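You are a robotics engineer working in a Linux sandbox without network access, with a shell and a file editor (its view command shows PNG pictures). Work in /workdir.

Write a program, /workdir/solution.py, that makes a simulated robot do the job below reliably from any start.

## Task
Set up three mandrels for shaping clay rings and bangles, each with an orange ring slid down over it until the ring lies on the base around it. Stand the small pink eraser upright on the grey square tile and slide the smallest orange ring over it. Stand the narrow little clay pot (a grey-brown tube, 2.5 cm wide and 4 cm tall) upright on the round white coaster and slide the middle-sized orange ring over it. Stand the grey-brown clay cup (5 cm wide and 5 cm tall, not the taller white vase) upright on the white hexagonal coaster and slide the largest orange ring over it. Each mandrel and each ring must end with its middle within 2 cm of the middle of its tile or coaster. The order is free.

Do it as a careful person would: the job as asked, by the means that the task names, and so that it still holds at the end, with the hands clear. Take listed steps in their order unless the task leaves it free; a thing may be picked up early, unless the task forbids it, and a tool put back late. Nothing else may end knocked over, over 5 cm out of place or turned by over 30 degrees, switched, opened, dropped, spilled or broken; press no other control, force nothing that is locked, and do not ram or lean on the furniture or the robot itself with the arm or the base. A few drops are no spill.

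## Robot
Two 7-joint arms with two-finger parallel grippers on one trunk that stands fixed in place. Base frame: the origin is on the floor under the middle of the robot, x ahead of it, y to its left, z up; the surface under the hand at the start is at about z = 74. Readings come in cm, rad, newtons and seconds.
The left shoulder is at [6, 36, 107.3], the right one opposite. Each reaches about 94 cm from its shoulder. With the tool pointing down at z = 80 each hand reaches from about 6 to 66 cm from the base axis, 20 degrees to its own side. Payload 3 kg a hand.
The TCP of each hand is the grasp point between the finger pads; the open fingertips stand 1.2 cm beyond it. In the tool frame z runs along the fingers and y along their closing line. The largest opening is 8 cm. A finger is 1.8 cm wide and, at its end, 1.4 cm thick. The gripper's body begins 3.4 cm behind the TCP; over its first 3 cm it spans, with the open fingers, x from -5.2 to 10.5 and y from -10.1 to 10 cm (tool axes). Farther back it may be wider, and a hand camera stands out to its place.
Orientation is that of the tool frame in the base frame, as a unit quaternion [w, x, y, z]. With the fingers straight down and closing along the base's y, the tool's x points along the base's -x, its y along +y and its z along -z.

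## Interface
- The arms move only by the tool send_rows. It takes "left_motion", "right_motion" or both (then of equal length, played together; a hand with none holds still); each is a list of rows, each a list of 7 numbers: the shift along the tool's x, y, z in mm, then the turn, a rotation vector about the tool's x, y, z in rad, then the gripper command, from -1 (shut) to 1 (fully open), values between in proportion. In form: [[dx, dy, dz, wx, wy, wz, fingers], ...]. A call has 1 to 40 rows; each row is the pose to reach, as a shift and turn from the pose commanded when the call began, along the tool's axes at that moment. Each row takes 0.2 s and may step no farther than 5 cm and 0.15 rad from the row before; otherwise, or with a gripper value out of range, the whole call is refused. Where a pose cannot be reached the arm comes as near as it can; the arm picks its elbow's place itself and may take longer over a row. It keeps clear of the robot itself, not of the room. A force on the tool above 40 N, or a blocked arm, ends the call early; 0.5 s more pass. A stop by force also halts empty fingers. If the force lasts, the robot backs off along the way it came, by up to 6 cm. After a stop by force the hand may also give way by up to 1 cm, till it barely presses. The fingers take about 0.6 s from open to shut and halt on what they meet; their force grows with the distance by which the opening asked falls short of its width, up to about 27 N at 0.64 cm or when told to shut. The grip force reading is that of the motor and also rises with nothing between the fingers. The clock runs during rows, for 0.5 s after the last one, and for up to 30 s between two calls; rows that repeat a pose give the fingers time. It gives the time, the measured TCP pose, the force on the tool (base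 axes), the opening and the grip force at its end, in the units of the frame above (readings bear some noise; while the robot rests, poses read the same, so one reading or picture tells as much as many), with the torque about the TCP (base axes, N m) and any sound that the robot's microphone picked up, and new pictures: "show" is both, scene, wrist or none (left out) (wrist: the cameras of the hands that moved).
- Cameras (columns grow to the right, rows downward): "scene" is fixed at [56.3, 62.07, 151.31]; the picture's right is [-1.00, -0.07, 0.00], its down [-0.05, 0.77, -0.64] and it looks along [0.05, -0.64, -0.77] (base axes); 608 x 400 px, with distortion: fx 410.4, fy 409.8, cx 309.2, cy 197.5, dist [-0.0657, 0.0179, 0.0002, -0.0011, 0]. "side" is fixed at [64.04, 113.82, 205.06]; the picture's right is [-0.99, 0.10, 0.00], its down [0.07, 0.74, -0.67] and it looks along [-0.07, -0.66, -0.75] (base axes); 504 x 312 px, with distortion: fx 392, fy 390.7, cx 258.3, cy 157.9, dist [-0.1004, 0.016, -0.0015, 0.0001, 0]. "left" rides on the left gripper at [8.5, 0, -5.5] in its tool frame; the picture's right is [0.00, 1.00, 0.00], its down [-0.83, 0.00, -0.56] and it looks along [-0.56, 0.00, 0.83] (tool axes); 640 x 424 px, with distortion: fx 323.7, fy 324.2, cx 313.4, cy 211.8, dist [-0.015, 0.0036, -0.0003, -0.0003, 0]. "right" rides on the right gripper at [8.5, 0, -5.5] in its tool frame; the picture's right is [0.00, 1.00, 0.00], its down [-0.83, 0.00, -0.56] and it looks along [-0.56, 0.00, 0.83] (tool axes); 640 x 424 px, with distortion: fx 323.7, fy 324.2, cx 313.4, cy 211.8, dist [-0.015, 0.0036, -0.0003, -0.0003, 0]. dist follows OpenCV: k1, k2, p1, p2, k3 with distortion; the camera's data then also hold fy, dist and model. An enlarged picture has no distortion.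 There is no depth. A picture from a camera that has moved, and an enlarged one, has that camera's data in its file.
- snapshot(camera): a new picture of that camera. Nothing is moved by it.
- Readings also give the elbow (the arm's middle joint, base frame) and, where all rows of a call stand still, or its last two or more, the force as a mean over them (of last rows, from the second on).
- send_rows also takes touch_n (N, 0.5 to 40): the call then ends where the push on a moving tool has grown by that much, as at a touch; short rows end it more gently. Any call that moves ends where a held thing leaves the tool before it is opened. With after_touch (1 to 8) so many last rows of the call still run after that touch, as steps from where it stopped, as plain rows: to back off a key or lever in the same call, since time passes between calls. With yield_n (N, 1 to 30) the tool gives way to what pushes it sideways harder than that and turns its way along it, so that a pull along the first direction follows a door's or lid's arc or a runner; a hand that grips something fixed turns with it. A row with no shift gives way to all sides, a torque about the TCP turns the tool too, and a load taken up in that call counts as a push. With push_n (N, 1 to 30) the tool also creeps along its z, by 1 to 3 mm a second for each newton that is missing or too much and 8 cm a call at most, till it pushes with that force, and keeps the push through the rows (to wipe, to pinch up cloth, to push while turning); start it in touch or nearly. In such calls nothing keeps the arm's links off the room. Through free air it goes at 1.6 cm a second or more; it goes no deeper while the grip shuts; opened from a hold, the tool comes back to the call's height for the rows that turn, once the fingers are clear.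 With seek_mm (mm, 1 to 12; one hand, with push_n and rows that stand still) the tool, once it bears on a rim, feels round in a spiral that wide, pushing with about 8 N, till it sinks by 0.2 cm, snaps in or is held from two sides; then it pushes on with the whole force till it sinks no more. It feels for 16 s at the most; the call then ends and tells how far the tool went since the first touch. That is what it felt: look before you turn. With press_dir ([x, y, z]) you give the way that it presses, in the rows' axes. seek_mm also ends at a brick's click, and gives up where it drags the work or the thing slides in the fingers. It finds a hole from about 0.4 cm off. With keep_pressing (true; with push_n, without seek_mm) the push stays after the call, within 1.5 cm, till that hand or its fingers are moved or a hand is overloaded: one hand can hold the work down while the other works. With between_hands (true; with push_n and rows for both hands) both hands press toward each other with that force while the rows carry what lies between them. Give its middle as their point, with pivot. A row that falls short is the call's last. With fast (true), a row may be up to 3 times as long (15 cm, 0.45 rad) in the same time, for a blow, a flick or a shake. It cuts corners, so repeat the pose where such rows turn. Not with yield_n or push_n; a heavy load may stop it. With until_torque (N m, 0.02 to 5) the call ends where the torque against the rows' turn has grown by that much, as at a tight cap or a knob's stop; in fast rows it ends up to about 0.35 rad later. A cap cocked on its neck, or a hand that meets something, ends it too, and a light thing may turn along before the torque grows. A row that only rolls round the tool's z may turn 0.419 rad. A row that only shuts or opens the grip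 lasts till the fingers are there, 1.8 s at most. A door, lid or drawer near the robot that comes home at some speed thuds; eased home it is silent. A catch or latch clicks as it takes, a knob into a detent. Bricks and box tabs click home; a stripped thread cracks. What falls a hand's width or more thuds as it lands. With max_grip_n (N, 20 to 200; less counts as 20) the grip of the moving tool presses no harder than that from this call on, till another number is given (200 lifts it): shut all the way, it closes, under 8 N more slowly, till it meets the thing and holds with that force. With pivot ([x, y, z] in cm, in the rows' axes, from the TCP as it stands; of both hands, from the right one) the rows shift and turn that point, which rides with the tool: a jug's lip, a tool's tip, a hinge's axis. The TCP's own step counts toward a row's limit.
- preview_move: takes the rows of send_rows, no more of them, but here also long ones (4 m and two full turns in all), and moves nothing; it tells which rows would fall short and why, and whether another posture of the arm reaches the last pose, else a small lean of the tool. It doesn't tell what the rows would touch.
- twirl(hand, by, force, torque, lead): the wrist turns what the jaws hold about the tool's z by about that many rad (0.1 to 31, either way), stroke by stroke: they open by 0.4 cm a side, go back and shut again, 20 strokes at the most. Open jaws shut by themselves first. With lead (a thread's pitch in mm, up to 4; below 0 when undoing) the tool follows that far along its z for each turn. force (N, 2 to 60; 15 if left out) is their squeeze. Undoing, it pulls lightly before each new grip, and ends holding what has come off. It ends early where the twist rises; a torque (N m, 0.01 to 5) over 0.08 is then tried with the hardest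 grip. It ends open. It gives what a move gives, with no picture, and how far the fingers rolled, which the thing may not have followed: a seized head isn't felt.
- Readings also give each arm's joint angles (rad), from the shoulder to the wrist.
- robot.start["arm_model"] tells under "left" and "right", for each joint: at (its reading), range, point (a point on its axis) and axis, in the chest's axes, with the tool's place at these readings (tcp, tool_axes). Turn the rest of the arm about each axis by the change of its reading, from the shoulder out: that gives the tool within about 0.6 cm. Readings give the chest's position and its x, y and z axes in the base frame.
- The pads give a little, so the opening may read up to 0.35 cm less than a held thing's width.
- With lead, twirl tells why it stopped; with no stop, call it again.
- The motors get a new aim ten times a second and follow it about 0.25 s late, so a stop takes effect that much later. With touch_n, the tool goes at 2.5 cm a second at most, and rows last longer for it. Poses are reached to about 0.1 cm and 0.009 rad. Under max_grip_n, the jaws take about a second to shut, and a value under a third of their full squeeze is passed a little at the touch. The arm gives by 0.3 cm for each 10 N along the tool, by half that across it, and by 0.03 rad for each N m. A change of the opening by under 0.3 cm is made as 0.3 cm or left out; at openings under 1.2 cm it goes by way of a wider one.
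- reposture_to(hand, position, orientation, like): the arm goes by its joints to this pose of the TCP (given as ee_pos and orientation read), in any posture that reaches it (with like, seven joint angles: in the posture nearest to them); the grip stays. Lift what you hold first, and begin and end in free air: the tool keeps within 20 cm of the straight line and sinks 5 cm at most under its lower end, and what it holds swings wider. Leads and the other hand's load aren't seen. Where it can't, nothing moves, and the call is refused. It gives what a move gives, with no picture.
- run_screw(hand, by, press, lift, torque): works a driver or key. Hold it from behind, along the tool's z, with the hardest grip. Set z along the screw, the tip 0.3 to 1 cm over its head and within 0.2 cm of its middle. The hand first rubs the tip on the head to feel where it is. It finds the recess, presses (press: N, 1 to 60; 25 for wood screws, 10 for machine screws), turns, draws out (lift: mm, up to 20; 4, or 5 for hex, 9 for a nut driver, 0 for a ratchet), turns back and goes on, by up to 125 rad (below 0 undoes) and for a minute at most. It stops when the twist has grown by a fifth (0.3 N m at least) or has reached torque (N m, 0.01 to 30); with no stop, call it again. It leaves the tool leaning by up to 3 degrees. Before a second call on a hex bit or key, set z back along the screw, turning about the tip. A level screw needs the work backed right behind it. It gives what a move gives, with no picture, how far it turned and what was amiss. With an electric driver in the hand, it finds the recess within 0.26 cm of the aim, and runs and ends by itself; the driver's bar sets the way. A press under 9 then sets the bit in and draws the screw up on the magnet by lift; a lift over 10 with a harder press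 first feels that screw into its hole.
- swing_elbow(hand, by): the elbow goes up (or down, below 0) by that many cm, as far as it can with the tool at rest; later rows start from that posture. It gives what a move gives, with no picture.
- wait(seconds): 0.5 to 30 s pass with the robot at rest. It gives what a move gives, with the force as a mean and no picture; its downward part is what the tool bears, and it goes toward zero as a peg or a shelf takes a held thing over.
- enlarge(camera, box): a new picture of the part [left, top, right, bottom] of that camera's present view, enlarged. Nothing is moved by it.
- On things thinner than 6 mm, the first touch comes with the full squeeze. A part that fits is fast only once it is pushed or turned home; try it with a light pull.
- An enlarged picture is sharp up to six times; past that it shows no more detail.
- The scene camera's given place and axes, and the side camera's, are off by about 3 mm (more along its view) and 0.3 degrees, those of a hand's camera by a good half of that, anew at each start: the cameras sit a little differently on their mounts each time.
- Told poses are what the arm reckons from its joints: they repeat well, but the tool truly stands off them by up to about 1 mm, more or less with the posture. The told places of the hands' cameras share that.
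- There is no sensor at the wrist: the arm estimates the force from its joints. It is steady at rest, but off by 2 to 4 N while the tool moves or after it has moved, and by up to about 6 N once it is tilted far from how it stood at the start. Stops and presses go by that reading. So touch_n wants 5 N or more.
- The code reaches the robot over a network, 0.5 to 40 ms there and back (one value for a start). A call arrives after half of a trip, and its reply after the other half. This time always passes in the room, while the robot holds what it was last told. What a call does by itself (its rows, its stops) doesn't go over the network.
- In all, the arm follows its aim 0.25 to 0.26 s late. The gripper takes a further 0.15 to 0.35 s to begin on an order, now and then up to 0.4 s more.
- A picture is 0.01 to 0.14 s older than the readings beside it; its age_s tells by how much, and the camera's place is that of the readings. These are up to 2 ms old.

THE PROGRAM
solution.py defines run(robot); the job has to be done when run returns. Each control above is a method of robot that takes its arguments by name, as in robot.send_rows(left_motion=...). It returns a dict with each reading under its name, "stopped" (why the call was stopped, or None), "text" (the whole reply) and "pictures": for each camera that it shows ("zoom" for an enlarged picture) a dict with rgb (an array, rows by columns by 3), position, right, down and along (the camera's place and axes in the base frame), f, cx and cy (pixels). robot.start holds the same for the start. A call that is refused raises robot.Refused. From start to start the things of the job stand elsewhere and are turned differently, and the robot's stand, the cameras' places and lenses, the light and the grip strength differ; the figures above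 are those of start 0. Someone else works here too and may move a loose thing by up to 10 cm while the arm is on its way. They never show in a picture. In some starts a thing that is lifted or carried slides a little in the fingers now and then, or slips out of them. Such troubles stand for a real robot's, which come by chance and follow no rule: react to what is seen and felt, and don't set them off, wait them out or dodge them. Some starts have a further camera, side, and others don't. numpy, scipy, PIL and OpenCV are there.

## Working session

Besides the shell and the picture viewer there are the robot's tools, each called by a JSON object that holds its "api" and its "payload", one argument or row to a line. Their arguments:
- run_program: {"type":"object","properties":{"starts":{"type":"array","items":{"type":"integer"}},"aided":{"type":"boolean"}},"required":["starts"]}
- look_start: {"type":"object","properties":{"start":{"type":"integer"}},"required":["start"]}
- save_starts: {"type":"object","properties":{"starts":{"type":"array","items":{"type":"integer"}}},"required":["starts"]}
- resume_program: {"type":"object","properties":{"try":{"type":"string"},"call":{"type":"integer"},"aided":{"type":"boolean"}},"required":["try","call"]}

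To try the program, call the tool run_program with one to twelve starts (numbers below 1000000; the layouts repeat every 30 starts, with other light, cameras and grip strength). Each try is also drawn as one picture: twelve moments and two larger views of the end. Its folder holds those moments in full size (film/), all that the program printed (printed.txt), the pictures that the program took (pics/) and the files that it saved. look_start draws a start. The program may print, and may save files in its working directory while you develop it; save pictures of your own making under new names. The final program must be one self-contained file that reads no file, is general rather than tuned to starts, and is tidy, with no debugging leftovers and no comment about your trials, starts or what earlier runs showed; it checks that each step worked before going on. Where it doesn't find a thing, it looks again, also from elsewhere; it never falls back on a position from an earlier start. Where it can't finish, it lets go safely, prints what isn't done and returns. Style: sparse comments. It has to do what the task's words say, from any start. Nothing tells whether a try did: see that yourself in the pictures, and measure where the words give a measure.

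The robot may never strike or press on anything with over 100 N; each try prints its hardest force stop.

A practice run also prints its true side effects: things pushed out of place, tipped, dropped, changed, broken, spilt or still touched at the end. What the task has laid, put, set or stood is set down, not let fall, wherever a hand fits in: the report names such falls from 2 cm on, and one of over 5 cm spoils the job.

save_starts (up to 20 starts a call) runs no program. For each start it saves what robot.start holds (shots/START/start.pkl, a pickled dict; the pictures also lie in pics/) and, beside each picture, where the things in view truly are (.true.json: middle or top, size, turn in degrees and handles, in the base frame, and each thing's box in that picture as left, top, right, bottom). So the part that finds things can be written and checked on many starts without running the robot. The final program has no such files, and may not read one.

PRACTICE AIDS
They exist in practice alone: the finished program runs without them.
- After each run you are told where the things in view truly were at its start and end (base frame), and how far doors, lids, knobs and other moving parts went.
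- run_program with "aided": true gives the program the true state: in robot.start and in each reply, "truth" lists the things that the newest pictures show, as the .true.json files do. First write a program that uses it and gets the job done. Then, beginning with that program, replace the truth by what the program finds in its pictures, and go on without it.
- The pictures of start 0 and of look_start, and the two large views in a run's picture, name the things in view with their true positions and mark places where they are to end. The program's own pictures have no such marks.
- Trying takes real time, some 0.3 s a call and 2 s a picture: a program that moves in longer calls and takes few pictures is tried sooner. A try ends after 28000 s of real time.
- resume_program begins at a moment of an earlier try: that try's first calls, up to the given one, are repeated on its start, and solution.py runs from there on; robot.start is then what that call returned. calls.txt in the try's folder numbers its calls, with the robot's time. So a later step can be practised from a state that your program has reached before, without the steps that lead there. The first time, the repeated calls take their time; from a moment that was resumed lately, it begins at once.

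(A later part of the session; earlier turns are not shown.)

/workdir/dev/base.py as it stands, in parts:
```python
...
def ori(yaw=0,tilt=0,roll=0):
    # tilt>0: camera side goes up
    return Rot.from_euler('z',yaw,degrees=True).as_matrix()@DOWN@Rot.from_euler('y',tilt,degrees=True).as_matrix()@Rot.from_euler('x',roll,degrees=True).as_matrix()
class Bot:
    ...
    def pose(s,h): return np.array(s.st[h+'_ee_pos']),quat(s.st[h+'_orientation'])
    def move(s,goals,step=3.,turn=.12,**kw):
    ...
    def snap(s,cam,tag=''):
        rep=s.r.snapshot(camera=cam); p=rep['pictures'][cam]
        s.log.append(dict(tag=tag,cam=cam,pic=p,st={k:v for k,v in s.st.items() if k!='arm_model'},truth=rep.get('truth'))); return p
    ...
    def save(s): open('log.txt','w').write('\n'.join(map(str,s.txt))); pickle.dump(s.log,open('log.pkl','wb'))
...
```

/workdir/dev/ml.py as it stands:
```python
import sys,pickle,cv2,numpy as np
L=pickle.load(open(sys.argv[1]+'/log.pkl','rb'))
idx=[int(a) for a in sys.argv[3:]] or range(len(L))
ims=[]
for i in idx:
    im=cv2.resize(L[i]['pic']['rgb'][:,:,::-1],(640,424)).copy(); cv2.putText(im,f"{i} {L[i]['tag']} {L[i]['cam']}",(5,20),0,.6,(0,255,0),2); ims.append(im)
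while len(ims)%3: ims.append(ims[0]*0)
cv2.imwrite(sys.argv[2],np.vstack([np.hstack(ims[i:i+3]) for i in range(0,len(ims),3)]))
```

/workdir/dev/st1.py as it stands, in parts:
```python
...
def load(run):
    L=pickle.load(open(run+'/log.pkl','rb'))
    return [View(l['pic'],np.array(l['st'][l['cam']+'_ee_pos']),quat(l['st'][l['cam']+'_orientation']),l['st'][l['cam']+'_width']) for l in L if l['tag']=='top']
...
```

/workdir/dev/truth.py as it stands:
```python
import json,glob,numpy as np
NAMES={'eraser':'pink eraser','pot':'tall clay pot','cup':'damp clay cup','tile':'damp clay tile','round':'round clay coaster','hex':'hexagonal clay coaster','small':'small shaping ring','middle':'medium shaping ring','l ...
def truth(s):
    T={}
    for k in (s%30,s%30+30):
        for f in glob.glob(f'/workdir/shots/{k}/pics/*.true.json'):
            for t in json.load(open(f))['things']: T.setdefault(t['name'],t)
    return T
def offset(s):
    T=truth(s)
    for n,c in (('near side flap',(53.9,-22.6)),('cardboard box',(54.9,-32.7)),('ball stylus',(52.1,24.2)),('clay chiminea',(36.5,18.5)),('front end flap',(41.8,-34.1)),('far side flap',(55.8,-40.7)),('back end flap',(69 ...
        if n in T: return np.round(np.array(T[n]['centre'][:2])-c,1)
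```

View /workdir/dev/m1.png

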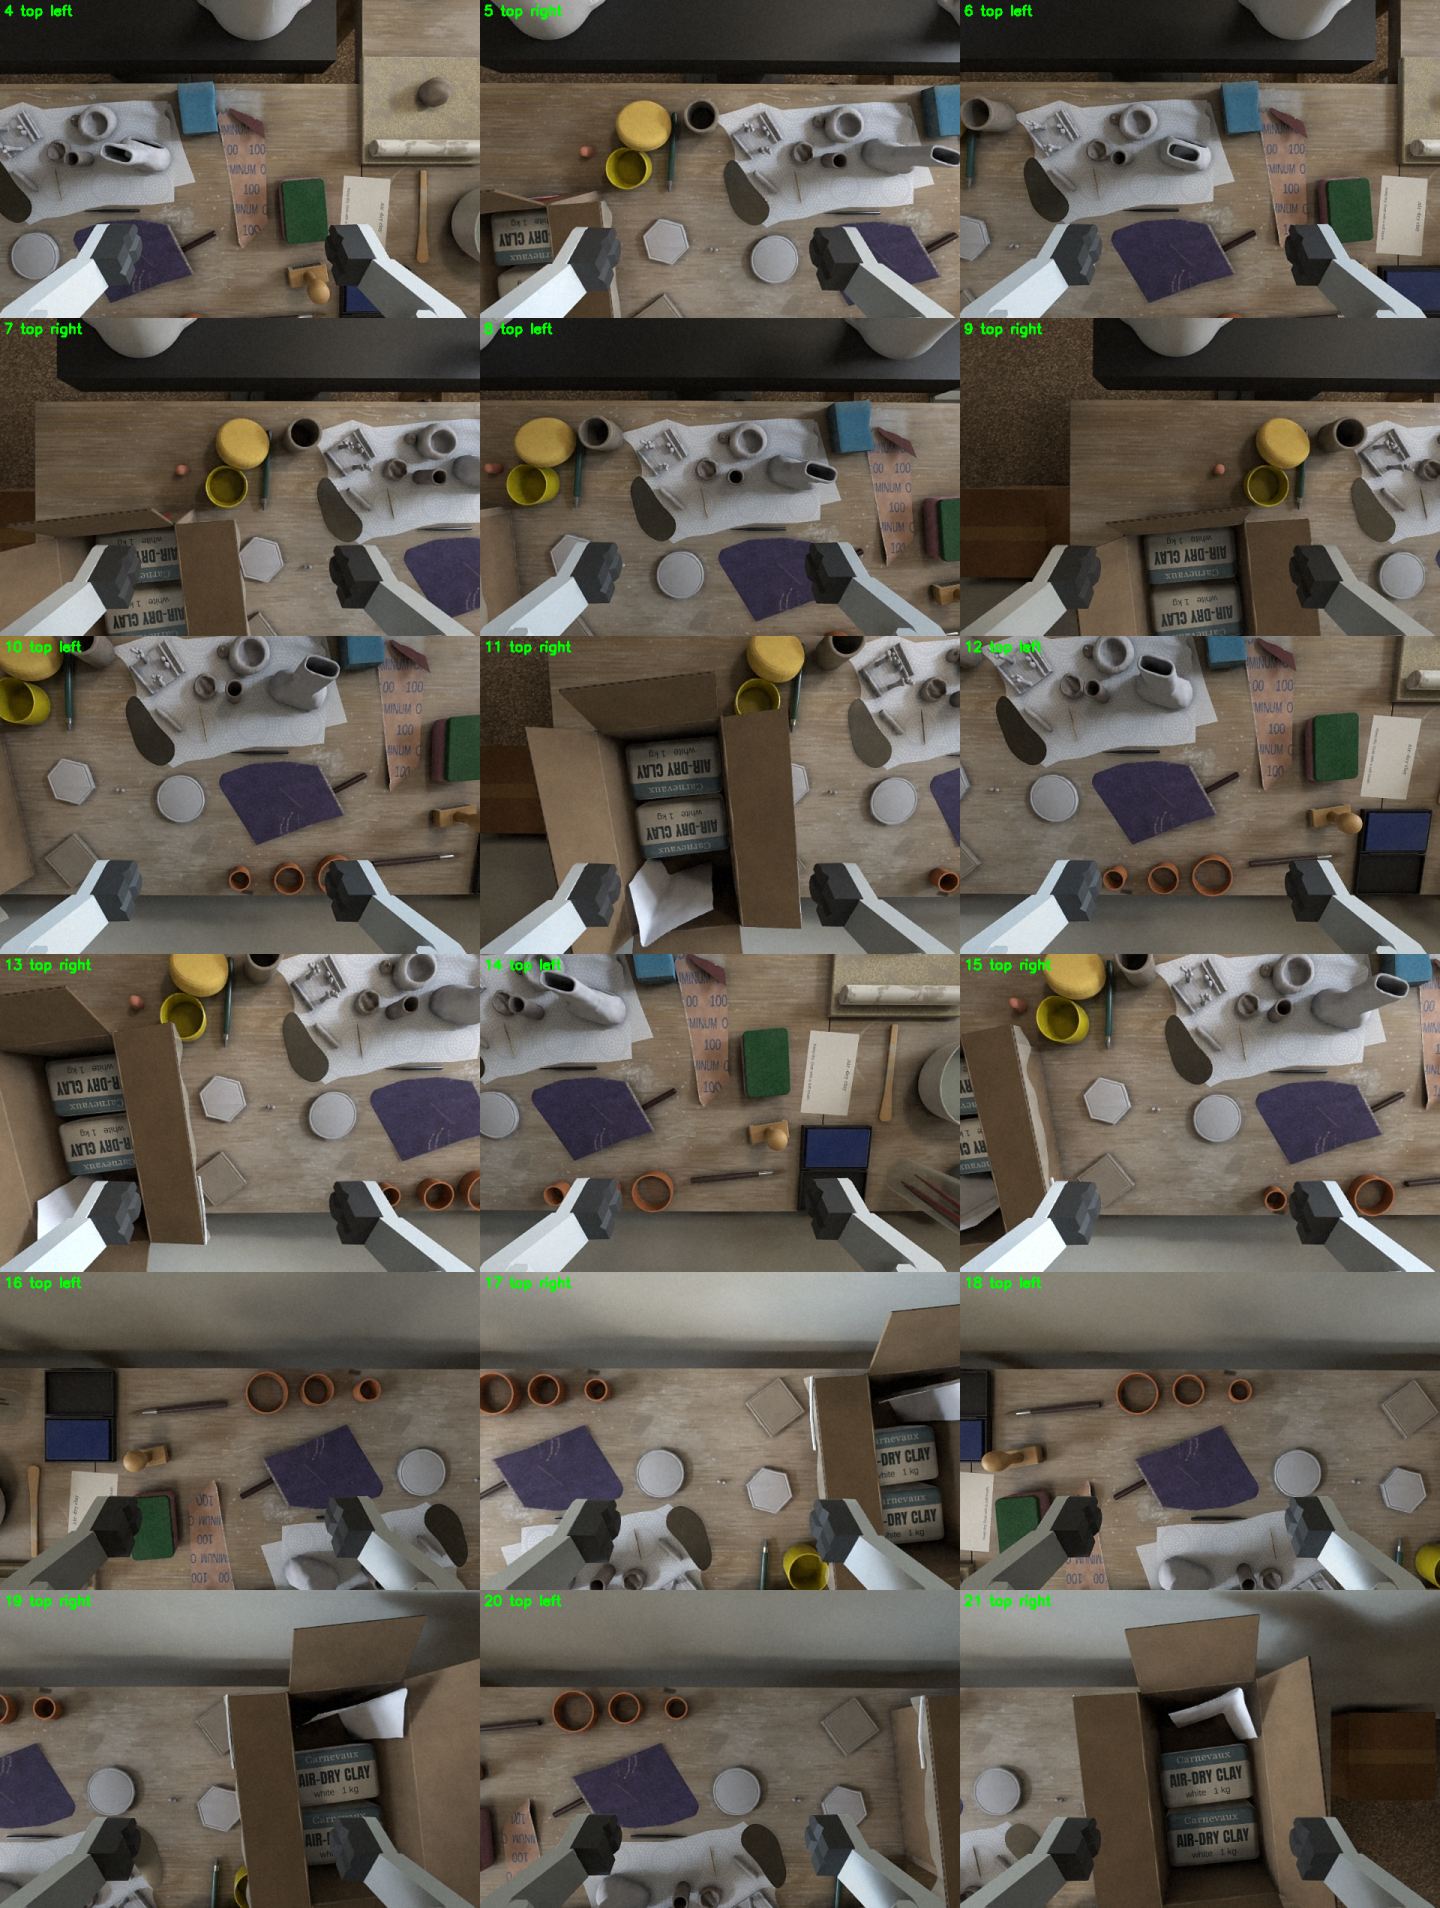

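```bash
cd /workdir; cp solution.py dev/probe_survey.py; python3 - <<'E'
import json
d=json.load(open('shots/1/pics/000_scene.true.json'))
print({k:v for k,v in d.items() if k!='things'})
for t in d['things']:
    if any(w in t['name'] for w in('ring','eraser','pot','cup','tile','coaster')): print(t)
E
cat > solution.py <<'E'
import sys; sys.path.insert(0,'/workdir/dev')
from base import *
from truth import NAMES
def run(robot):
    b=Bot(robot); T={}
    def upd(tr):
        for t in tr or []: T[t['name']]=t
    upd(robot.start['truth'])
    def look(h,tag,names):
        b.snap(h,tag); upd(b.log[-1]['truth'])
        p,R=b.pose(h)
        b.txt.append((tag,b.st['t'],np.round(p,2).tolist(),b.st[h+'_width'],b.st[h+'_finger_force'],[(n,{k:v for k,v in T[NAMES[n]].items() if k in('centre','size','tilt','turn')}) for n in names]))
    def at(n): return np.array(T[NAMES[n]]['centre'])
    def grip(h,g):
        b.grip[h]=g; b.upd(robot.send_rows(**{h+'_motion':[[0,0,0,0,0,0,g]]*3}))
    def job(h,n,to,yaw,yaw2,H,dep,op):
        R=ori(yaw); R2=ori(yaw2)
        p=b.pose(h)[0]; b.move({h:([p[0],p[1],95],b.pose(h)[1])})
        c=at(n); b.move({h:([c[0],c[1],95],R)}); look(h,'high',[n])
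        c=at(n); b.grip[h]=op/4-1; b.move({h:([c[0],c[1],74+H+3],R)}); look(h,'pre',[n])
        c=at(n); z=74+H-dep+.35
        b.move({h:([c[0],c[1],z],R)},touch_n=10); look(h,'at',[n])
        grip(h,-1); look(h,'held',[n])
        b.move({h:([c[0],c[1],z+5],R)}); look(h,'lift',[n])
        b.move({h:([c[0],c[1],92],R)}); 
        d=at(to); b.move({h:([d[0],d[1],92],R2)}); look(h,'carried',[n,to])
        d=at(to); top=d[2]+T[NAMES[to]]['size'][2]/2
        off=at(n)-b.pose(h)[0]; off[2]=0
        b.move({h:(np.array([d[0],d[1],z-74+top+.8])-off,R2)}); look(h,'over',[n,to])
        d=at(to); off=at(n)-b.pose(h)[0]; off[2]=0
        r=b.move({h:(np.array([d[0],d[1],z+.7+(.3 if n=='large' else -.5)])-off,R2)},touch_n=7,step=1); b.txt.append(r['text']); look(h,'down',[n,to])
        grip(h,op/4-1); look(h,'open',[n,to])
        p=b.pose(h)[0]; b.move({h:([p[0],p[1],86],R2)}); look(h,'after',[n,to])
        b.move({h:([p[0],p[1],97],R2)})
    try:
        b.move({'right':([40,-25,104],ori(0))})
        job('left','pot','round',60,0,4.1,1.1,5)
        job('left','middle','pot',-90,-90,2,.45,7)
        b.move({'left':([45,30,104],ori(0))})
        job('right','cup','hex',100,100,5.1,1.3,7.5)
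        b.move({'right':([40,-25,104],ori(0))})
        job('left','large','cup',-60,-60,2,.15,8)
    finally: b.save()
E
```

```text
{'time_s': 0.0}
{'name': 'pink eraser', 'centre': [44.5, -17.9, 75.2], 'size': [1.7, 1.7, 2.4], 'yaw': -90.0, 'tilt': 0, 'foot_top_z': [74.0, 76.4], 'box': [260, 285, 268, 292]}
{'name': 'damp clay tile', 'centre': [57.5, -9.0, 74.3], 'size': [6.9, 6.9, 0.7], 'yaw': -90.0, 'tilt': 0, 'foot_top_z': [74.0, 74.7], 'box': [312, 269, 353, 310]}
{'name': 'small shaping ring', 'centre': [66.0, 10.0, 75.0], 'size': [3.4, 3.4, 2.0], 'yaw': -90.0, 'tilt': 0, 'foot_top_z': [74.0, 76.0], 'box': [400, 234, 416, 250]}
{'name': 'tall clay pot', 'centre': [37.2, 9.0, 76.1], 'size': [2.5, 2.5, 4.0], 'yaw': -90.0, 'tilt': 0, 'foot_top_z': [74.1, 78.1], 'box': [299, 169, 310, 182]}
{'name': 'round clay coaster', 'centre': [53.0, 0.5, 74.3], 'size': [7.6, 7.7, 0.7], 'yaw': -90.0, 'tilt': 0, 'foot_top_z': [74.0, 74.7], 'box': [323, 227, 356, 260]}
{'name': 'medium shaping ring', 'centre': [66.0, 18.0, 75.0], 'size': [4.8, 4.8, 2.0], 'yaw': -90.0, 'tilt': 0, 'foot_top_z': [74.0, 76.0], 'box': [415, 203, 437, 224]}
{'name': 'damp clay cup', 'centre': [31.0, -11.0, 76.6], 'size': [5.0, 4.9, 5.1], 'yaw': -90.0, 'tilt': 1, 'foot_top_z': [74.0, 79.1], 'box': [221, 218, 245, 240]}
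{'name': 'hexagonal clay coaster', 'centre': [63.0, 0.0, 74.3], 'size': [7.6, 6.7, 0.7], 'yaw': -90.0, 'tilt': 0, 'foot_top_z': [74.0, 74.7], 'box': [357, 255, 390, 285]}
{'name': 'large shaping ring', 'centre': [64.0, 27.0, 75.0], 'size': [6.4, 6.4, 2.0], 'yaw': -90.0, 'tilt': 0, 'foot_top_z': [74.0, 76.0], 'box': [424, 164, 453, 192]}
```

{"api": "run_program", "payload": {
  "starts": [1,2,3,14],
  "aided": true
}}

```text
start 1: the program ran to its end; ended at 100 s after 95 calls; force stops 4, the hardest at 45 N; side effects: none; picture: runs/007_start1/film.png
truly, at the start (base frame, cm): pink eraser middle [44.5, -17.9, 75.2], turned -90.0 degrees; damp clay tile middle [57.5, -9.0, 74.3], turned -90.0 degrees; small shaping ring middle [66.0, 10.0, 75.0], turned -90.0 degrees; tall clay pot middle [37.2, 9.0, 76.1], turned -90.0 degrees; round clay coaster middle [53.0, 0.5, 74.3], turned -90.0 degrees; medium shaping ring middle [66.0, 18.0, 75.0], turned -90.0 degrees; damp clay cup middle [31.0, -11.0, 76.6], turned -90.0 degrees; hexagonal clay coaster middle [63.0, 0.0, 74.3], turned -90.0 degrees; large shaping ring middle [64.0, 27.0, 75.0], turned -90.0 degrees; back end flap middle [69.2, -31.1, 88.3], turned to 48.0 degrees (shut -90.0, open 48.0); near side flap middle [53.9, -22.6, 87.1], turned to 78.0 degrees (shut -90.0, open 78.0); packing paper middle [63.7, -34.2, 81.2], its own corners [[63.0, -28.4, 74.4], [61.1, -37.9, 74.4], [61.1, -38.0, 85.9], [63.5, -28.2, 86.8]], 11% lying open; far side flap middle [55.8, -40.7, 89.4], turned to 26.0 degrees (shut -90.0, open 26.0); cardboard box middle [54.9, -32.7, 80.2], turned -84.0 degrees; ball stylus middle [52.1, 24.2, 74.5], turned -61.0 degrees; clay pack middle [56.1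, -32.5, 77.4], turned -83.0 degrees
truly, at the end (base frame, cm): pink eraser middle [44.5, -17.9, 75.2], turned -90.0 degrees; damp clay tile middle [57.5, -9.0, 74.3], turned -90.0 degrees; small shaping ring middle [66.0, 10.0, 75.0], turned -90.0 degrees; tall clay pot middle [53.1, 0.5, 76.7], turned -149.0 degrees; round clay coaster middle [53.0, 0.5, 74.3], turned -90.0 degrees; medium shaping ring middle [66.0, 18.0, 75.0], turned -90.0 degrees; damp clay cup middle [63.0, 0.0, 77.2], turned -91.0 degrees; hexagonal clay coaster middle [63.0, 0.0, 74.3], turned -90.0 degrees; large shaping ring middle [63.0, 0.1, 75.7], turned -90.0 degrees; front end flap middle [41.8, -34.1, 89.2], turned to 22.0 degrees (shut -90.0, open 22.0); near side flap middle [53.9, -22.6, 87.1], turned to 78.0 degrees (shut -90.0, open 78.0); far side flap middle [55.8, -40.7, 89.4], turned to 26.0 degrees (shut -90.0, open 26.0); clay crumb middle [51.7, -8.8, 74.2], turned -90.0 degrees; clay crumb middle [51.6, -9.7, 74.3], turned -50.0 degrees; yellow slip cup middle [38.5, -22.1, 75.6], turned -90.0 degrees; clay pack middle [47.8, -33.5, 77.4], turned -85.0 degrees
truly, parts that move: back end flap turns from -90 (shut) to 48 (open) degrees: 48 at the start, 48 to 48 on the way, 48 at the end; near side flap turns from -90 (shut) to 78 (open) degrees: 78 at the start, 78 to 78 on the way, 78 at the end; far side flap turns from -90 (shut) to 26 (open) degrees: 26 at the start, 26 to 26 on the way, 26 at the end; front end flap turns from -90 (shut) to 22 (open) degrees: 22 at the start, 22 to 22 on the way, 22 at the end

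start 2: the program ran to its end; ended at 97 s after 95 calls; force stops 3, the hardest at 52 N; side effects: none; picture: runs/007_start2/film.png
truly, at the start (base frame, cm): pink eraser middle [44.5, -17.9, 75.2], turned -90.0 degrees; damp clay tile middle [57.5, -9.0, 74.3], turned -90.0 degrees; small shaping ring middle [66.0, 10.0, 75.0], turned -90.0 degrees; tall clay pot middle [37.2, 9.0, 76.1], turned -90.0 degrees; round clay coaster middle [53.0, 0.5, 74.3], turned -90.0 degrees; medium shaping ring middle [66.0, 18.0, 75.0], turned -90.0 degrees; damp clay cup middle [31.0, -11.0, 76.6], turned -90.0 degrees; hexagonal clay coaster middle [63.0, 0.0, 74.3], turned -90.0 degrees; large shaping ring middle [64.0, 27.0, 75.0], turned -90.0 degrees; near side flap middle [53.9, -22.6, 87.1], turned to 78.0 degrees (shut -90.0, open 78.0); back end flap middle [69.2, -31.1, 88.3], turned to 48.0 degrees (shut -90.0, open 48.0); front end flap middle [41.8, -34.1, 89.2], turned to 22.0 degrees (shut -90.0, open 22.0); far side flap middle [55.8, -40.7, 89.4], turned to 26.0 degrees (shut -90.0, open 26.0); packing paper middle [63.7, -34.2, 81.2], its own corners [[63.0, -28.4, 74.4], [61.1, -37.9, 74.4], [61.1, -38.0, 85.9], [63.5, -28.2, 86.8]], 11% lying open; cardboard box middle [54.9, -32.7, 80.2], turned -84.0 degrees; clay crumb middle [51.6, -9.7, 74.3], turned -50.0 degrees
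truly, at the end (base frame, cm): pink eraser middle [44.5, -17.9, 75.2], turned -90.0 degrees; damp clay tile middle [57.5, -9.0, 74.3], turned -90.0 degrees; small shaping ring middle [66.0, 10.0, 75.0], turned -90.0 degrees; tall clay pot middle [53.0, 0.5, 76.7], turned -149.0 degrees; round clay coaster middle [53.0, 0.5, 74.3], turned -90.0 degrees; medium shaping ring middle [66.0, 18.0, 75.0], turned -90.0 degrees; damp clay cup middle [62.9, 0.0, 77.2], turned -90.0 degrees; hexagonal clay coaster middle [63.0, 0.0, 74.3], turned -90.0 degrees; large shaping ring middle [62.9, 0.0, 75.7], turned -91.0 degrees; front end flap middle [41.8, -34.1, 89.2], turned to 22.0 degrees (shut -90.0, open 22.0); near side flap middle [53.9, -22.6, 87.1], turned to 78.0 degrees (shut -90.0, open 78.0); far side flap middle [55.8, -40.7, 89.4], turned to 26.0 degrees (shut -90.0, open 26.0); clay crumb middle [51.7, -8.8, 74.2], turned -90.0 degrees; clay crumb middle [51.6, -9.7, 74.3], turned -50.0 degrees; clay pack middle [47.8, -33.5, 77.4], turned -85.0 degrees; yellow slip cup middle [38.5, -22.1, 75.6], turned -90.0 degrees
truly, parts that move: near side flap turns from -90 (shut) to 78 (open) degrees: 78 at the start, 78 to 78 on the way, 78 at the end; back end flap turns from -90 (shut) to 48 (open) degrees: 48 at the start, 48 to 48 on the way, 48 at the end; front end flap turns from -90 (shut) to 22 (open) degrees: 22 at the start, 22 to 22 on the way, 22 at the end; far side flap turns from -90 (shut) to 26 (open) degrees: 26 at the start, 26 to 26 on the way, 26 at the end

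start 3: the program ran to its end; ended at 107 s after 95 calls; force stops 5, the hardest at 40 N; side effects: none; picture: runs/007_start3/film.png
truly, at the start (base frame, cm): pink eraser middle [44.5, -17.9, 75.2], turned -90.0 degrees; damp clay tile middle [57.5, -9.0, 74.3], turned -90.0 degrees; small shaping ring middle [66.0, 10.0, 75.0], turned -90.0 degrees; tall clay pot middle [37.2, 9.0, 76.1], turned -90.0 degrees; round clay coaster middle [53.0, 0.5, 74.3], turned -90.0 degrees; medium shaping ring middle [66.0, 18.0, 75.0], turned -90.0 degrees; damp clay cup middle [31.0, -11.0, 76.6], turned -90.0 degrees; hexagonal clay coaster middle [63.0, 0.0, 74.3], turned -90.0 degrees; large shaping ring middle [64.0, 27.0, 75.0], turned -90.0 degrees; near side flap middle [53.9, -22.6, 87.1], turned to 78.0 degrees (shut -90.0, open 78.0); back end flap middle [69.2, -31.1, 88.3], turned to 48.0 degrees (shut -90.0, open 48.0); far side flap middle [55.8, -40.7, 89.4], turned to 26.0 degrees (shut -90.0, open 26.0); packing paper middle [63.7, -34.2, 81.2], its own corners [[63.0, -28.4, 74.4], [61.1, -37.9, 74.4], [61.1, -38.0, 85.9], [63.5, -28.2, 86.8]], 11% lying open; front end flap middle [41.8, -34.1, 89.2], turned to 22.0 degrees (shut -90.0, open 22.0); cardboard box middle [54.9, -32.7, 80.2], turned -84.0 degrees; clay pack middle [56.1, -32.5, 77.4], turned -83.0 degrees
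truly, at the end (base frame, cm): pink eraser middle [44.5, -17.9, 75.2], turned -90.0 degrees; damp clay tile middle [57.5, -9.0, 74.3], turned -90.0 degrees; small shaping ring middle [66.0, 10.0, 75.0], turned -90.0 degrees; tall clay pot middle [53.0, 0.5, 76.7], turned -150.0 degrees; round clay coaster middle [53.0, 0.5, 74.3], turned -90.0 degrees; medium shaping ring middle [66.0, 18.0, 75.0], turned -90.0 degrees; damp clay cup middle [63.0, 0.0, 77.2], turned -90.0 degrees; hexagonal clay coaster middle [63.0, 0.0, 74.3], turned -90.0 degrees; large shaping ring middle [63.0, 0.0, 75.7], turned -90.0 degrees; front end flap middle [41.8, -34.1, 89.2], turned to 22.0 degrees (shut -90.0, open 22.0); near side flap middle [53.9, -22.6, 87.1], turned to 78.0 degrees (shut -90.0, open 78.0); far side flap middle [55.8, -40.7, 89.4], turned to 26.0 degrees (shut -90.0, open 26.0); clay crumb middle [51.7, -8.8, 74.2], turned -90.0 degrees; clay crumb middle [51.6, -9.7, 74.3], turned -50.0 degrees; clay pack middle [47.8, -33.5, 77.4], turned -85.0 degrees; yellow slip cup middle [38.5, -22.1, 75.6], turned -90.0 degrees
truly, parts that move: near side flap turns from -90 (shut) to 78 (open) degrees: 78 at the start, 78 to 78 on the way, 78 at the end; back end flap turns from -90 (shut) to 48 (open) degrees: 48 at the start, 48 to 48 on the way, 48 at the end; far side flap turns from -90 (shut) to 26 (open) degrees: 26 at the start, 26 to 26 on the way, 26 at the end; front end flap turns from -90 (shut) to 22 (open) degrees: 22 at the start, 22 to 22 on the way, 22 at the end

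start 14: the program ran to its end; ended at 96 s after 95 calls; force stops 3, the hardest at 47 N; side effects: none; picture: runs/007_start14/film.png
truly, at the start (base frame, cm): pink eraser middle [44.5, -17.9, 75.2], turned -90.0 degrees; damp clay tile middle [57.5, -9.0, 74.3], turned -90.0 degrees; small shaping ring middle [66.0, 10.0, 75.0], turned -90.0 degrees; tall clay pot middle [37.2, 9.0, 76.1], turned -90.0 degrees; round clay coaster middle [53.0, 0.5, 74.3], turned -90.0 degrees; medium shaping ring middle [66.0, 18.0, 75.0], turned -90.0 degrees; damp clay cup middle [31.0, -11.0, 76.6], turned -90.0 degrees; hexagonal clay coaster middle [63.0, 0.0, 74.3], turned -90.0 degrees; large shaping ring middle [64.0, 27.0, 75.0], turned -90.0 degrees; near side flap middle [53.9, -22.6, 87.1], turned to 78.0 degrees (shut -90.0, open 78.0); front end flap middle [41.8, -34.1, 89.2], turned to 22.0 degrees (shut -90.0, open 22.0); far side flap middle [55.8, -40.7, 89.4], turned to 26.0 degrees (shut -90.0, open 26.0); back end flap middle [69.2, -31.1, 88.3], turned to 48.0 degrees (shut -90.0, open 48.0); cardboard box middle [54.9, -32.7, 80.2], turned -84.0 degrees; ball stylus middle [52.1, 24.2, 74.5], turned -61.0 degrees; clay pack middle [47.8, -33.5, 77.4], turned -85.0 degrees
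truly, at the end (base frame, cm): pink eraser middle [44.5, -17.9, 75.2], turned -90.0 degrees; damp clay tile middle [57.5, -9.0, 74.3], turned -90.0 degrees; small shaping ring middle [66.0, 10.0, 75.0], turned -90.0 degrees; tall clay pot middle [53.0, 0.4, 76.7], turned -150.0 degrees; round clay coaster middle [53.0, 0.5, 74.3], turned -90.0 degrees; medium shaping ring middle [66.0, 18.0, 75.0], turned -90.0 degrees; damp clay cup middle [63.0, 0.0, 77.2], turned -90.0 degrees; hexagonal clay coaster middle [63.0, 0.0, 74.3], turned -90.0 degrees; large shaping ring middle [63.0, -0.1, 75.7], turned -89.0 degrees; front end flap middle [41.8, -34.1, 89.2], turned to 22.0 degrees (shut -90.0, open 22.0); near side flap middle [53.9, -22.6, 87.1], turned to 78.0 degrees (shut -90.0, open 78.0); far side flap middle [55.8, -40.7, 89.4], turned to 26.0 degrees (shut -90.0, open 26.0); clay crumb middle [51.7, -8.8, 74.2], turned -90.0 degrees; clay crumb middle [51.6, -9.7, 74.3], turned -50.0 degrees; clay pack middle [47.8, -33.5, 77.4], turned -85.0 degrees; yellow slip cup middle [38.5, -22.1, 75.6], turned -90.0 degrees
truly, parts that move: near side flap turns from -90 (shut) to 78 (open) degrees: 78 at the start, 78 to 78 on the way, 78 at the end; front end flap turns from -90 (shut) to 22 (open) degrees: 22 at the start, 22 to 22 on the way, 22 at the end; far side flap turns from -90 (shut) to 26 (open) degrees: 26 at the start, 26 to 26 on the way, 26 at the end; back end flap turns from -90 (shut) to 48 (open) degrees: 48 at the start, 48 to 48 on the way, 48 at the end
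```

```bash
cd /workdir; cut -c1-420 runs/007_start1/log.txt | sed "s/'size'[^}]*'tilt'/tilt/g; s/array//g; s/'centre': //g" | grep -v "^('move.*None" | cut -c1-330| head -70
```

```text
('high', 6.2, [37.19, 8.98, 95.01], 8.0, 0.0, [('pot', {[37.2, 9.0, 76.1], tilt: 0})])
('pre', 8.0, [37.22, 9.06, 81.05], 5.01, 0.1, [('pot', {[37.2, 9.0, 76.1], tilt: 0})])
('at', 10.2, [37.19, 8.98, 77.4], 5.01, 0.1, [('pot', {[37.2, 9.0, 76.1], tilt: 0})])
('held', 11.8, [37.19, 8.98, 77.41], 2.46, 27.8, [('pot', {[37.2, 9.0, 76.1], tilt: 1})])
('lift', 12.9, [37.19, 9.02, 82.29], 2.46, 28.3, [('pot', {[37.2, 9.0, 81.0], tilt: 1})])
('carried', 17.0, [52.95, 0.47, 92.0], 2.44, 27.8, [('pot', {[53.0, 0.4, 90.6], tilt: 0}), ('round', {[53.0, 0.5, 74.3], tilt: 0})])
('over', 18.8, [52.98, 0.6, 78.83], 2.44, 27.8, [('pot', {[53.0, 0.6, 77.5], tilt: 0}), ('round', {[53.0, 0.5, 74.3], tilt: 0})])
('move', 'left', ([53. ,  0.5, 77.6]), ([0.13, 0.02, 0.49]), "stopped in row 3 (left hand): the force on the tool changed by as much as was asked; the commanded pose now lies on the row's line, as far along as the tool got", [0.463, 0.613, 0.173, 2.04, -0.211, 0.506, 0.794])
t: 20.1
left_ee_pos: [53.11, 0.52, 78.04]
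left_orientation: [0.0, -0.003, 1.0, 0.001]
left_force: [-0.3, 1.5, -0.5]
left_torque: [-0.12, -0.18, 0.17]
left_width: 2.44
left_finger_force: 27.6
left_joint angles: [0.463, 0.613, 0.173, 2.04, -0.211, 0.506, 0.794]
left_elbow: [27.61, 23.71, 128.51]
right_ee_pos: [39.99, -24.96, 103.95]
right_orientation: [0.0, 0.0, 1.0, 0.0]
right_force: [-0.3, -0.9, -0.7]
right_torque: [0.1, -0.03, 0.09]
right_width: 8.0
right_finger_force: 0.1
right_joint angles: [0.199, -0.565, 0.113, 2.702, 0.072, 1.002, 0.257]
right_elbow: [-3.99, -37.08, 138.39]
left joints allow a turn about the tool's z of: [4.887, -2.094]
chest position: [0.01, 0.01, 107.29]
chest axes: [[1.0, 0.0, 0.0], [0.0, 1.0, 0.0], [0.0, 0.0, 1.0]]
stopped in row 3 (left hand): the force on the tool changed by as much as was asked; the commanded pose now lies on the row's line, as far along as the tool got
('down', 20.1, [53.11, 0.52, 78.04], 2.44, 27.6, [('pot', {[53.1, 0.5, 76.7], tilt: 0}), ('round', {[53.0, 0.5, 74.3], tilt: 0})])
('open', 21.8, [53.1, 0.5, 78.05], 4.95, 0.0, [('pot', {[53.1, 0.5, 76.7], tilt: 0}), ('round', {[53.0, 0.5, 74.3], tilt: 0})])
('after', 23.2, [53.05, 0.52, 85.94], 4.95, 0.2, [('pot', {[53.1, 0.5, 76.7], tilt: 0}), ('round', {[53.0, 0.5, 74.3], tilt: 0})])
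('move', 'left', ([66., 18., 95.]), ([-1.12, -1.73,  0.06]), 'stopped in row 15 (left hand): the force on the tool passed its limit at 40 N (the readings are from after the stop); the commanded pose is now the measured one', [0.023, 0.368, 0.323, 1.916, -0.148, 0.88, -1.016])
('high', 29.0, [64.88, 16.27, 95.06], 4.95, 0.0, [('middle', {[66.0, 18.0, 75.0], tilt: 0})])
('move', 'left', ([66., 18., 79.]), ([-1.08, -1.68, 15.49]), 'stopped in row 2 (left hand): the force on the tool passed its limit at 40 N (the readings are from after the stop); the commanded pose is now the measured one', [0.024, 0.375, 0.321, 1.923, -0.155, 0.862, -1.016])
('pre', 29.9, [64.92, 16.32, 94.49], 6.83, 0.1, [('middle', {[66.0, 18.0, 75.0], tilt: 0})])
('move', 'left', ([66. , 18. , 75.9]), ([-1.02, -1.63, 17.92]), 'stopped in row 1 (left hand): the force on the tool passed its limit at 40 N (the readings are from after the stop); the commanded pose is now the measured one', [0.021, 0.382, 0.319, 1.937, -0.159, 0.831, -1.021])
('at', 31.0, [64.98, 16.37, 93.82], 7.05, 0.1, [('middle', {[66.0, 18.0, 75.0], tilt: 0})])
('held', 32.8, [64.97, 16.37, 93.81], 0.0, 20.8, [('middle', {[66.0, 18.0, 75.0], tilt: 0})])
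('move', 'left', ([66. , 18. , 80.9]), ([-0.92, -1.3 ,  9.81]), 'stopped in row 3 (left hand): the force on the tool passed its limit at 45 N (the readings are from after the stop); the commanded pose is now the measured one', [0.024, 0.426, 0.307, 1.963, -0.194, 0.745, -1.033])
('lift', 34.0, [65.08, 16.7, 90.71], 0.0, 0.1, [('middle', {[66.0, 18.0, 75.0], tilt: 0})])
('carried', 37.1, [54.32, 0.5, 92.76], 0.0, 0.1, [('middle', {[66.0, 18.0, 75.0], tilt: 0}), ('pot', {[53.1, 0.5, 76.7], tilt: 0})])
('over', 39.1, [45.05, -12.04, 84.56], 0.0, 0.0, [('middle', {[66.0, 18.0, 75.0], tilt: 0}), ('pot', {[53.1, 0.5, 76.7], tilt: 0})])
t: 39.8
left_ee_pos: [45.08, -12.0, 84.57]
left_orientation: [0.003, 0.705, 0.71, 0.001]
left_force: [0.3, -0.3, 0.8]
left_torque: [0.3, -0.11, -0.03]
left_width: 0.0
left_finger_force: 0.0
left_joint angles: [0.499, 0.567, 0.401, 1.948, -0.34, 0.686, -0.454]
left_elbow: [25.02, 22.0, 129.91]
left hand out of reach, approached as far as the arm can: row 1 (row 1: the arm would meet the other arm; short by 1.0 cm and 0.0 rad)
right_ee_pos: [39.99, -24.97, 103.95]
right_orientation: [0.0, 0.0, 1.0, 0.0]
right_force: [-0.3, -0.1, -0.8]
right_torque: [0.22, -0.07, 0.04]
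right_width: 8.0
right_finger_force: 0.0
right_joint angles: [0.199, -0.565, 0.113, 2.702, 0.072, 1.002, 0.257]
right_elbow: [-3.99, -37.08, 138.39]
left joints allow a turn about the tool's z of: [3.491, -0.873]
chest position: [-0.0, 0.03, 107.3]
chest axes: [[1.0, 0.0, 0.0], [0.0, 1.0, 0.0], [0.0, 0.0, 1.0]]
stops so far: 4, the hardest at 45 N
('down', 39.8, [45.08, -12.0, 84.57], 0.0, 0.0, [('middle', {[66.0, 18.0, 75.0], tilt: 0}), ('pot', {[53.1, 0.5, 76.7], tilt: 0})])
('open', 41.8, [45.08, -12.0, 84.57], 7.02, 0.1, [('middle', {[66.0, 18.0, 75.0], tilt: 0}), ('pot', {[53.1, 0.5, 76.7], tilt: 0})])
('after', 42.5, [45.05, -11.97, 85.05], 7.02, 0.1, [('middle', {[66.0, 18.0, 75.0], tilt: 0}), ('pot', {[53.1, 0.5, 76.7], tilt: 0})])
('high', 52.3, [31.05, -10.95, 94.99], 8.0, 0.1, [('cup', {[31.0, -11.0, 76.6], tilt: 1})])
('pre', 54.0, [30.93, -10.97, 82.14], 7.5, 0.1, [('cup', {[31.0, -11.0, 76.6], tilt: 1})])
```

View /workdir/runs/007_start1/film.png

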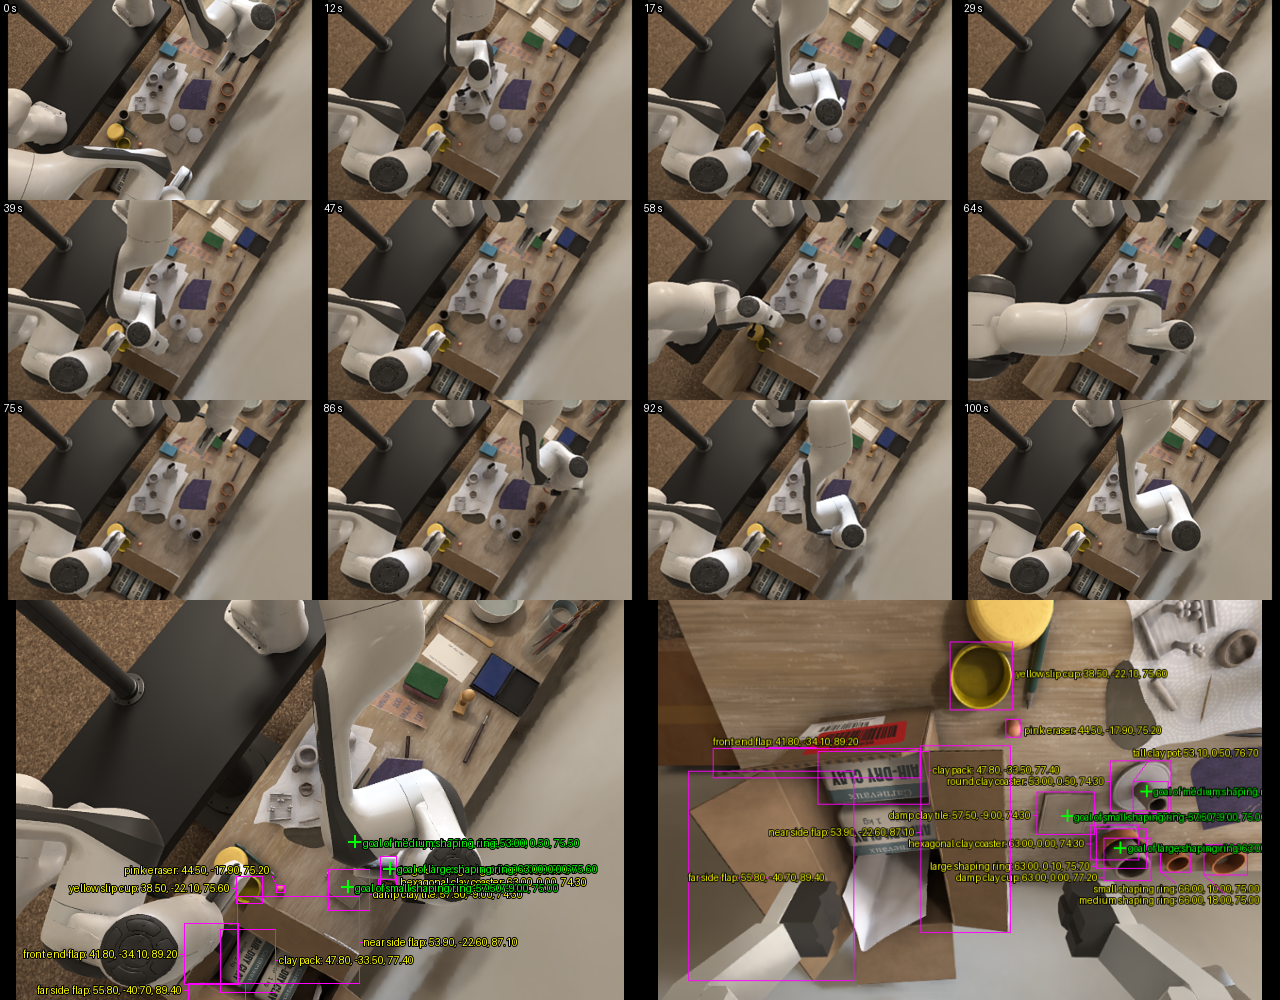

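```bash
cd /workdir; for s in 1 2 3 14; do echo S$s; grep -E "^\('(held|lift|carried|over|down|open)" runs/007_start$s/log.txt | grep -E "cup|large" | sed "s/'size'[^}]*'tilt'/tilt/g; s/array//g; s/'centre': //g" | cut -c1-200 | tail -6; done; grep "^('move" runs/007_start1/log.txt | tail -5 | cut -c1-200; python3 dev/ml.py runs/007_start1 dev/m1.png 1 3 6 8 19 21 24 26 28 30 33 35
```

```text
S1
('held', 85.3, [64.06, 26.99, 76.22], 6.32, 27.7, [('large', {[64.0, 27.0, 75.0], tilt: 0})])
('lift', 86.4, [63.95, 27.04, 81.19], 6.32, 28.1, [('large', {[63.9, 27.0, 80.0], tilt: 0})])
('carried', 90.7, [63.06, -0.07, 91.96], 6.32, 28.3, [('large', {[63.0, 0.0, 90.7], tilt: 0}), ('cup', {[63.0, 0.0, 77.2], tilt: 0})])
('over', 92.3, [63.0, -0.08, 82.71], 6.32, 27.4, [('large', {[62.9, -0.1, 81.5], tilt: 0}), ('cup', {[63.0, 0.0, 77.2], tilt: 0})])
('down', 95.2, [63.1, 0.03, 77.2], 6.32, 28.2, [('large', {[63.0, 0.1, 76.0], tilt: 0}), ('cup', {[63.0, 0.0, 77.2], tilt: 0})])
('open', 97.0, [63.09, 0.04, 77.21], 8.0, 0.1, [('large', {[63.0, 0.1, 75.7], tilt: 0}), ('cup', {[63.0, 0.0, 77.2], tilt: 0})])
S2
('held', 83.1, [63.99, 27.02, 76.19], 6.32, 27.9, [('large', {[64.0, 26.9, 75.0], tilt: 0})])
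('lift', 84.2, [63.96, 26.96, 81.23], 6.32, 27.7, [('large', {[64.0, 26.9, 80.0], tilt: 1})])
('carried', 88.4, [62.97, -0.02, 91.95], 6.32, 27.4, [('large', {[63.0, -0.1, 90.7], tilt: 1}), ('cup', {[62.9, 0.0, 77.2], tilt: 1})])
('over', 90.0, [62.88, 0.04, 82.72], 6.32, 27.8, [('large', {[62.9, 0.0, 81.5], tilt: 0}), ('cup', {[62.9, 0.0, 77.2], tilt: 1})])
('down', 92.9, [62.91, 0.02, 77.2], 6.32, 27.5, [('large', {[62.9, 0.0, 76.0], tilt: 0}), ('cup', {[62.9, 0.0, 77.2], tilt: 1})])
('open', 94.4, [62.91, 0.03, 77.2], 8.0, 0.2, [('large', {[62.9, 0.0, 75.7], tilt: 1}), ('cup', {[62.9, 0.0, 77.2], tilt: 1})])
S3
('held', 92.9, [64.02, 26.97, 76.2], 6.33, 25.1, [('large', {[64.0, 27.0, 75.0], tilt: 0})])
('lift', 94.1, [64.01, 26.98, 81.15], 6.33, 24.1, [('large', {[64.0, 27.0, 80.0], tilt: 1})])
('carried', 98.4, [62.95, 0.06, 92.01], 6.33, 25.0, [('large', {[63.0, 0.1, 90.8], tilt: 0}), ('cup', {[63.0, 0.0, 77.2], tilt: 1})])
('over', 99.9, [63.01, 0.03, 82.68], 6.33, 25.0, [('large', {[63.0, 0.1, 81.5], tilt: 0}), ('cup', {[63.0, 0.0, 77.2], tilt: 1})])
('down', 102.9, [63.03, -0.05, 77.24], 6.33, 25.4, [('large', {[63.0, 0.0, 76.1], tilt: 0}), ('cup', {[63.0, 0.0, 77.2], tilt: 1})])
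('open', 104.2, [63.0, -0.13, 77.21], 8.0, 0.2, [('large', {[63.0, 0.0, 75.7], tilt: 0}), ('cup', {[63.0, 0.0, 77.2], tilt: 1})])
S14
('held', 82.0, [64.03, 26.98, 76.22], 6.31, 34.8, [('large', {[64.0, 27.0, 75.0], tilt: 0})])
('lift', 83.1, [63.99, 26.97, 81.2], 6.31, 34.6, [('large', {[64.0, 27.0, 80.0], tilt: 1})])
('carried', 87.3, [63.05, -0.05, 92.09], 6.31, 35.1, [('large', {[63.0, 0.0, 90.9], tilt: 0}), ('cup', {[63.0, 0.0, 77.2], tilt: 1})])
('over', 88.8, [63.03, 0.05, 82.76], 6.31, 34.9, [('large', {[63.0, 0.1, 81.6], tilt: 0}), ('cup', {[63.0, 0.0, 77.2], tilt: 1})])
('down', 91.8, [63.04, -0.05, 77.14], 6.31, 35.0, [('large', {[63.0, 0.0, 75.9], tilt: 1}), ('cup', {[63.0, 0.0, 77.2], tilt: 1})])
('open', 93.3, [63.04, -0.05, 77.14], 8.01, 0.0, [('large', {[63.0, -0.1, 75.7], tilt: 0}), ('cup', {[63.0, 0.0, 77.2], tilt: 1})])
('move', 'left', array([63.,  0., 92.]), array([ 0.06, -0.07, -0.04]), None, [0.363, 0.559, 0.232, 1.691, -0.161, 0.909, -0.384])
('move', 'left', array([63.1, -0.1, 82.7]), array([-0.06, -0.01, -0.04]), None, [0.379, 0.714, 0.208, 1.695, -0.194, 0.756, -0.367])
('move', 'left', array([63.1,  0. , 77.2]), array([0.  , 0.01, 0.  ]), None, [0.391, 0.824, 0.187, 1.663, -0.213, 0.679, -0.358])
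('move', 'left', array([63.1,  0. , 86. ]), array([0.02, 0.05, 0.02]), None, [0.372, 0.653, 0.216, 1.703, -0.187, 0.805, -0.37])
('move', 'left', array([63.1,  0. , 97. ]), array([-0.03,  0.  ,  0.04]), None, [0.349, 0.489, 0.25, 1.667, -0.143, 0.998, -0.405])
```

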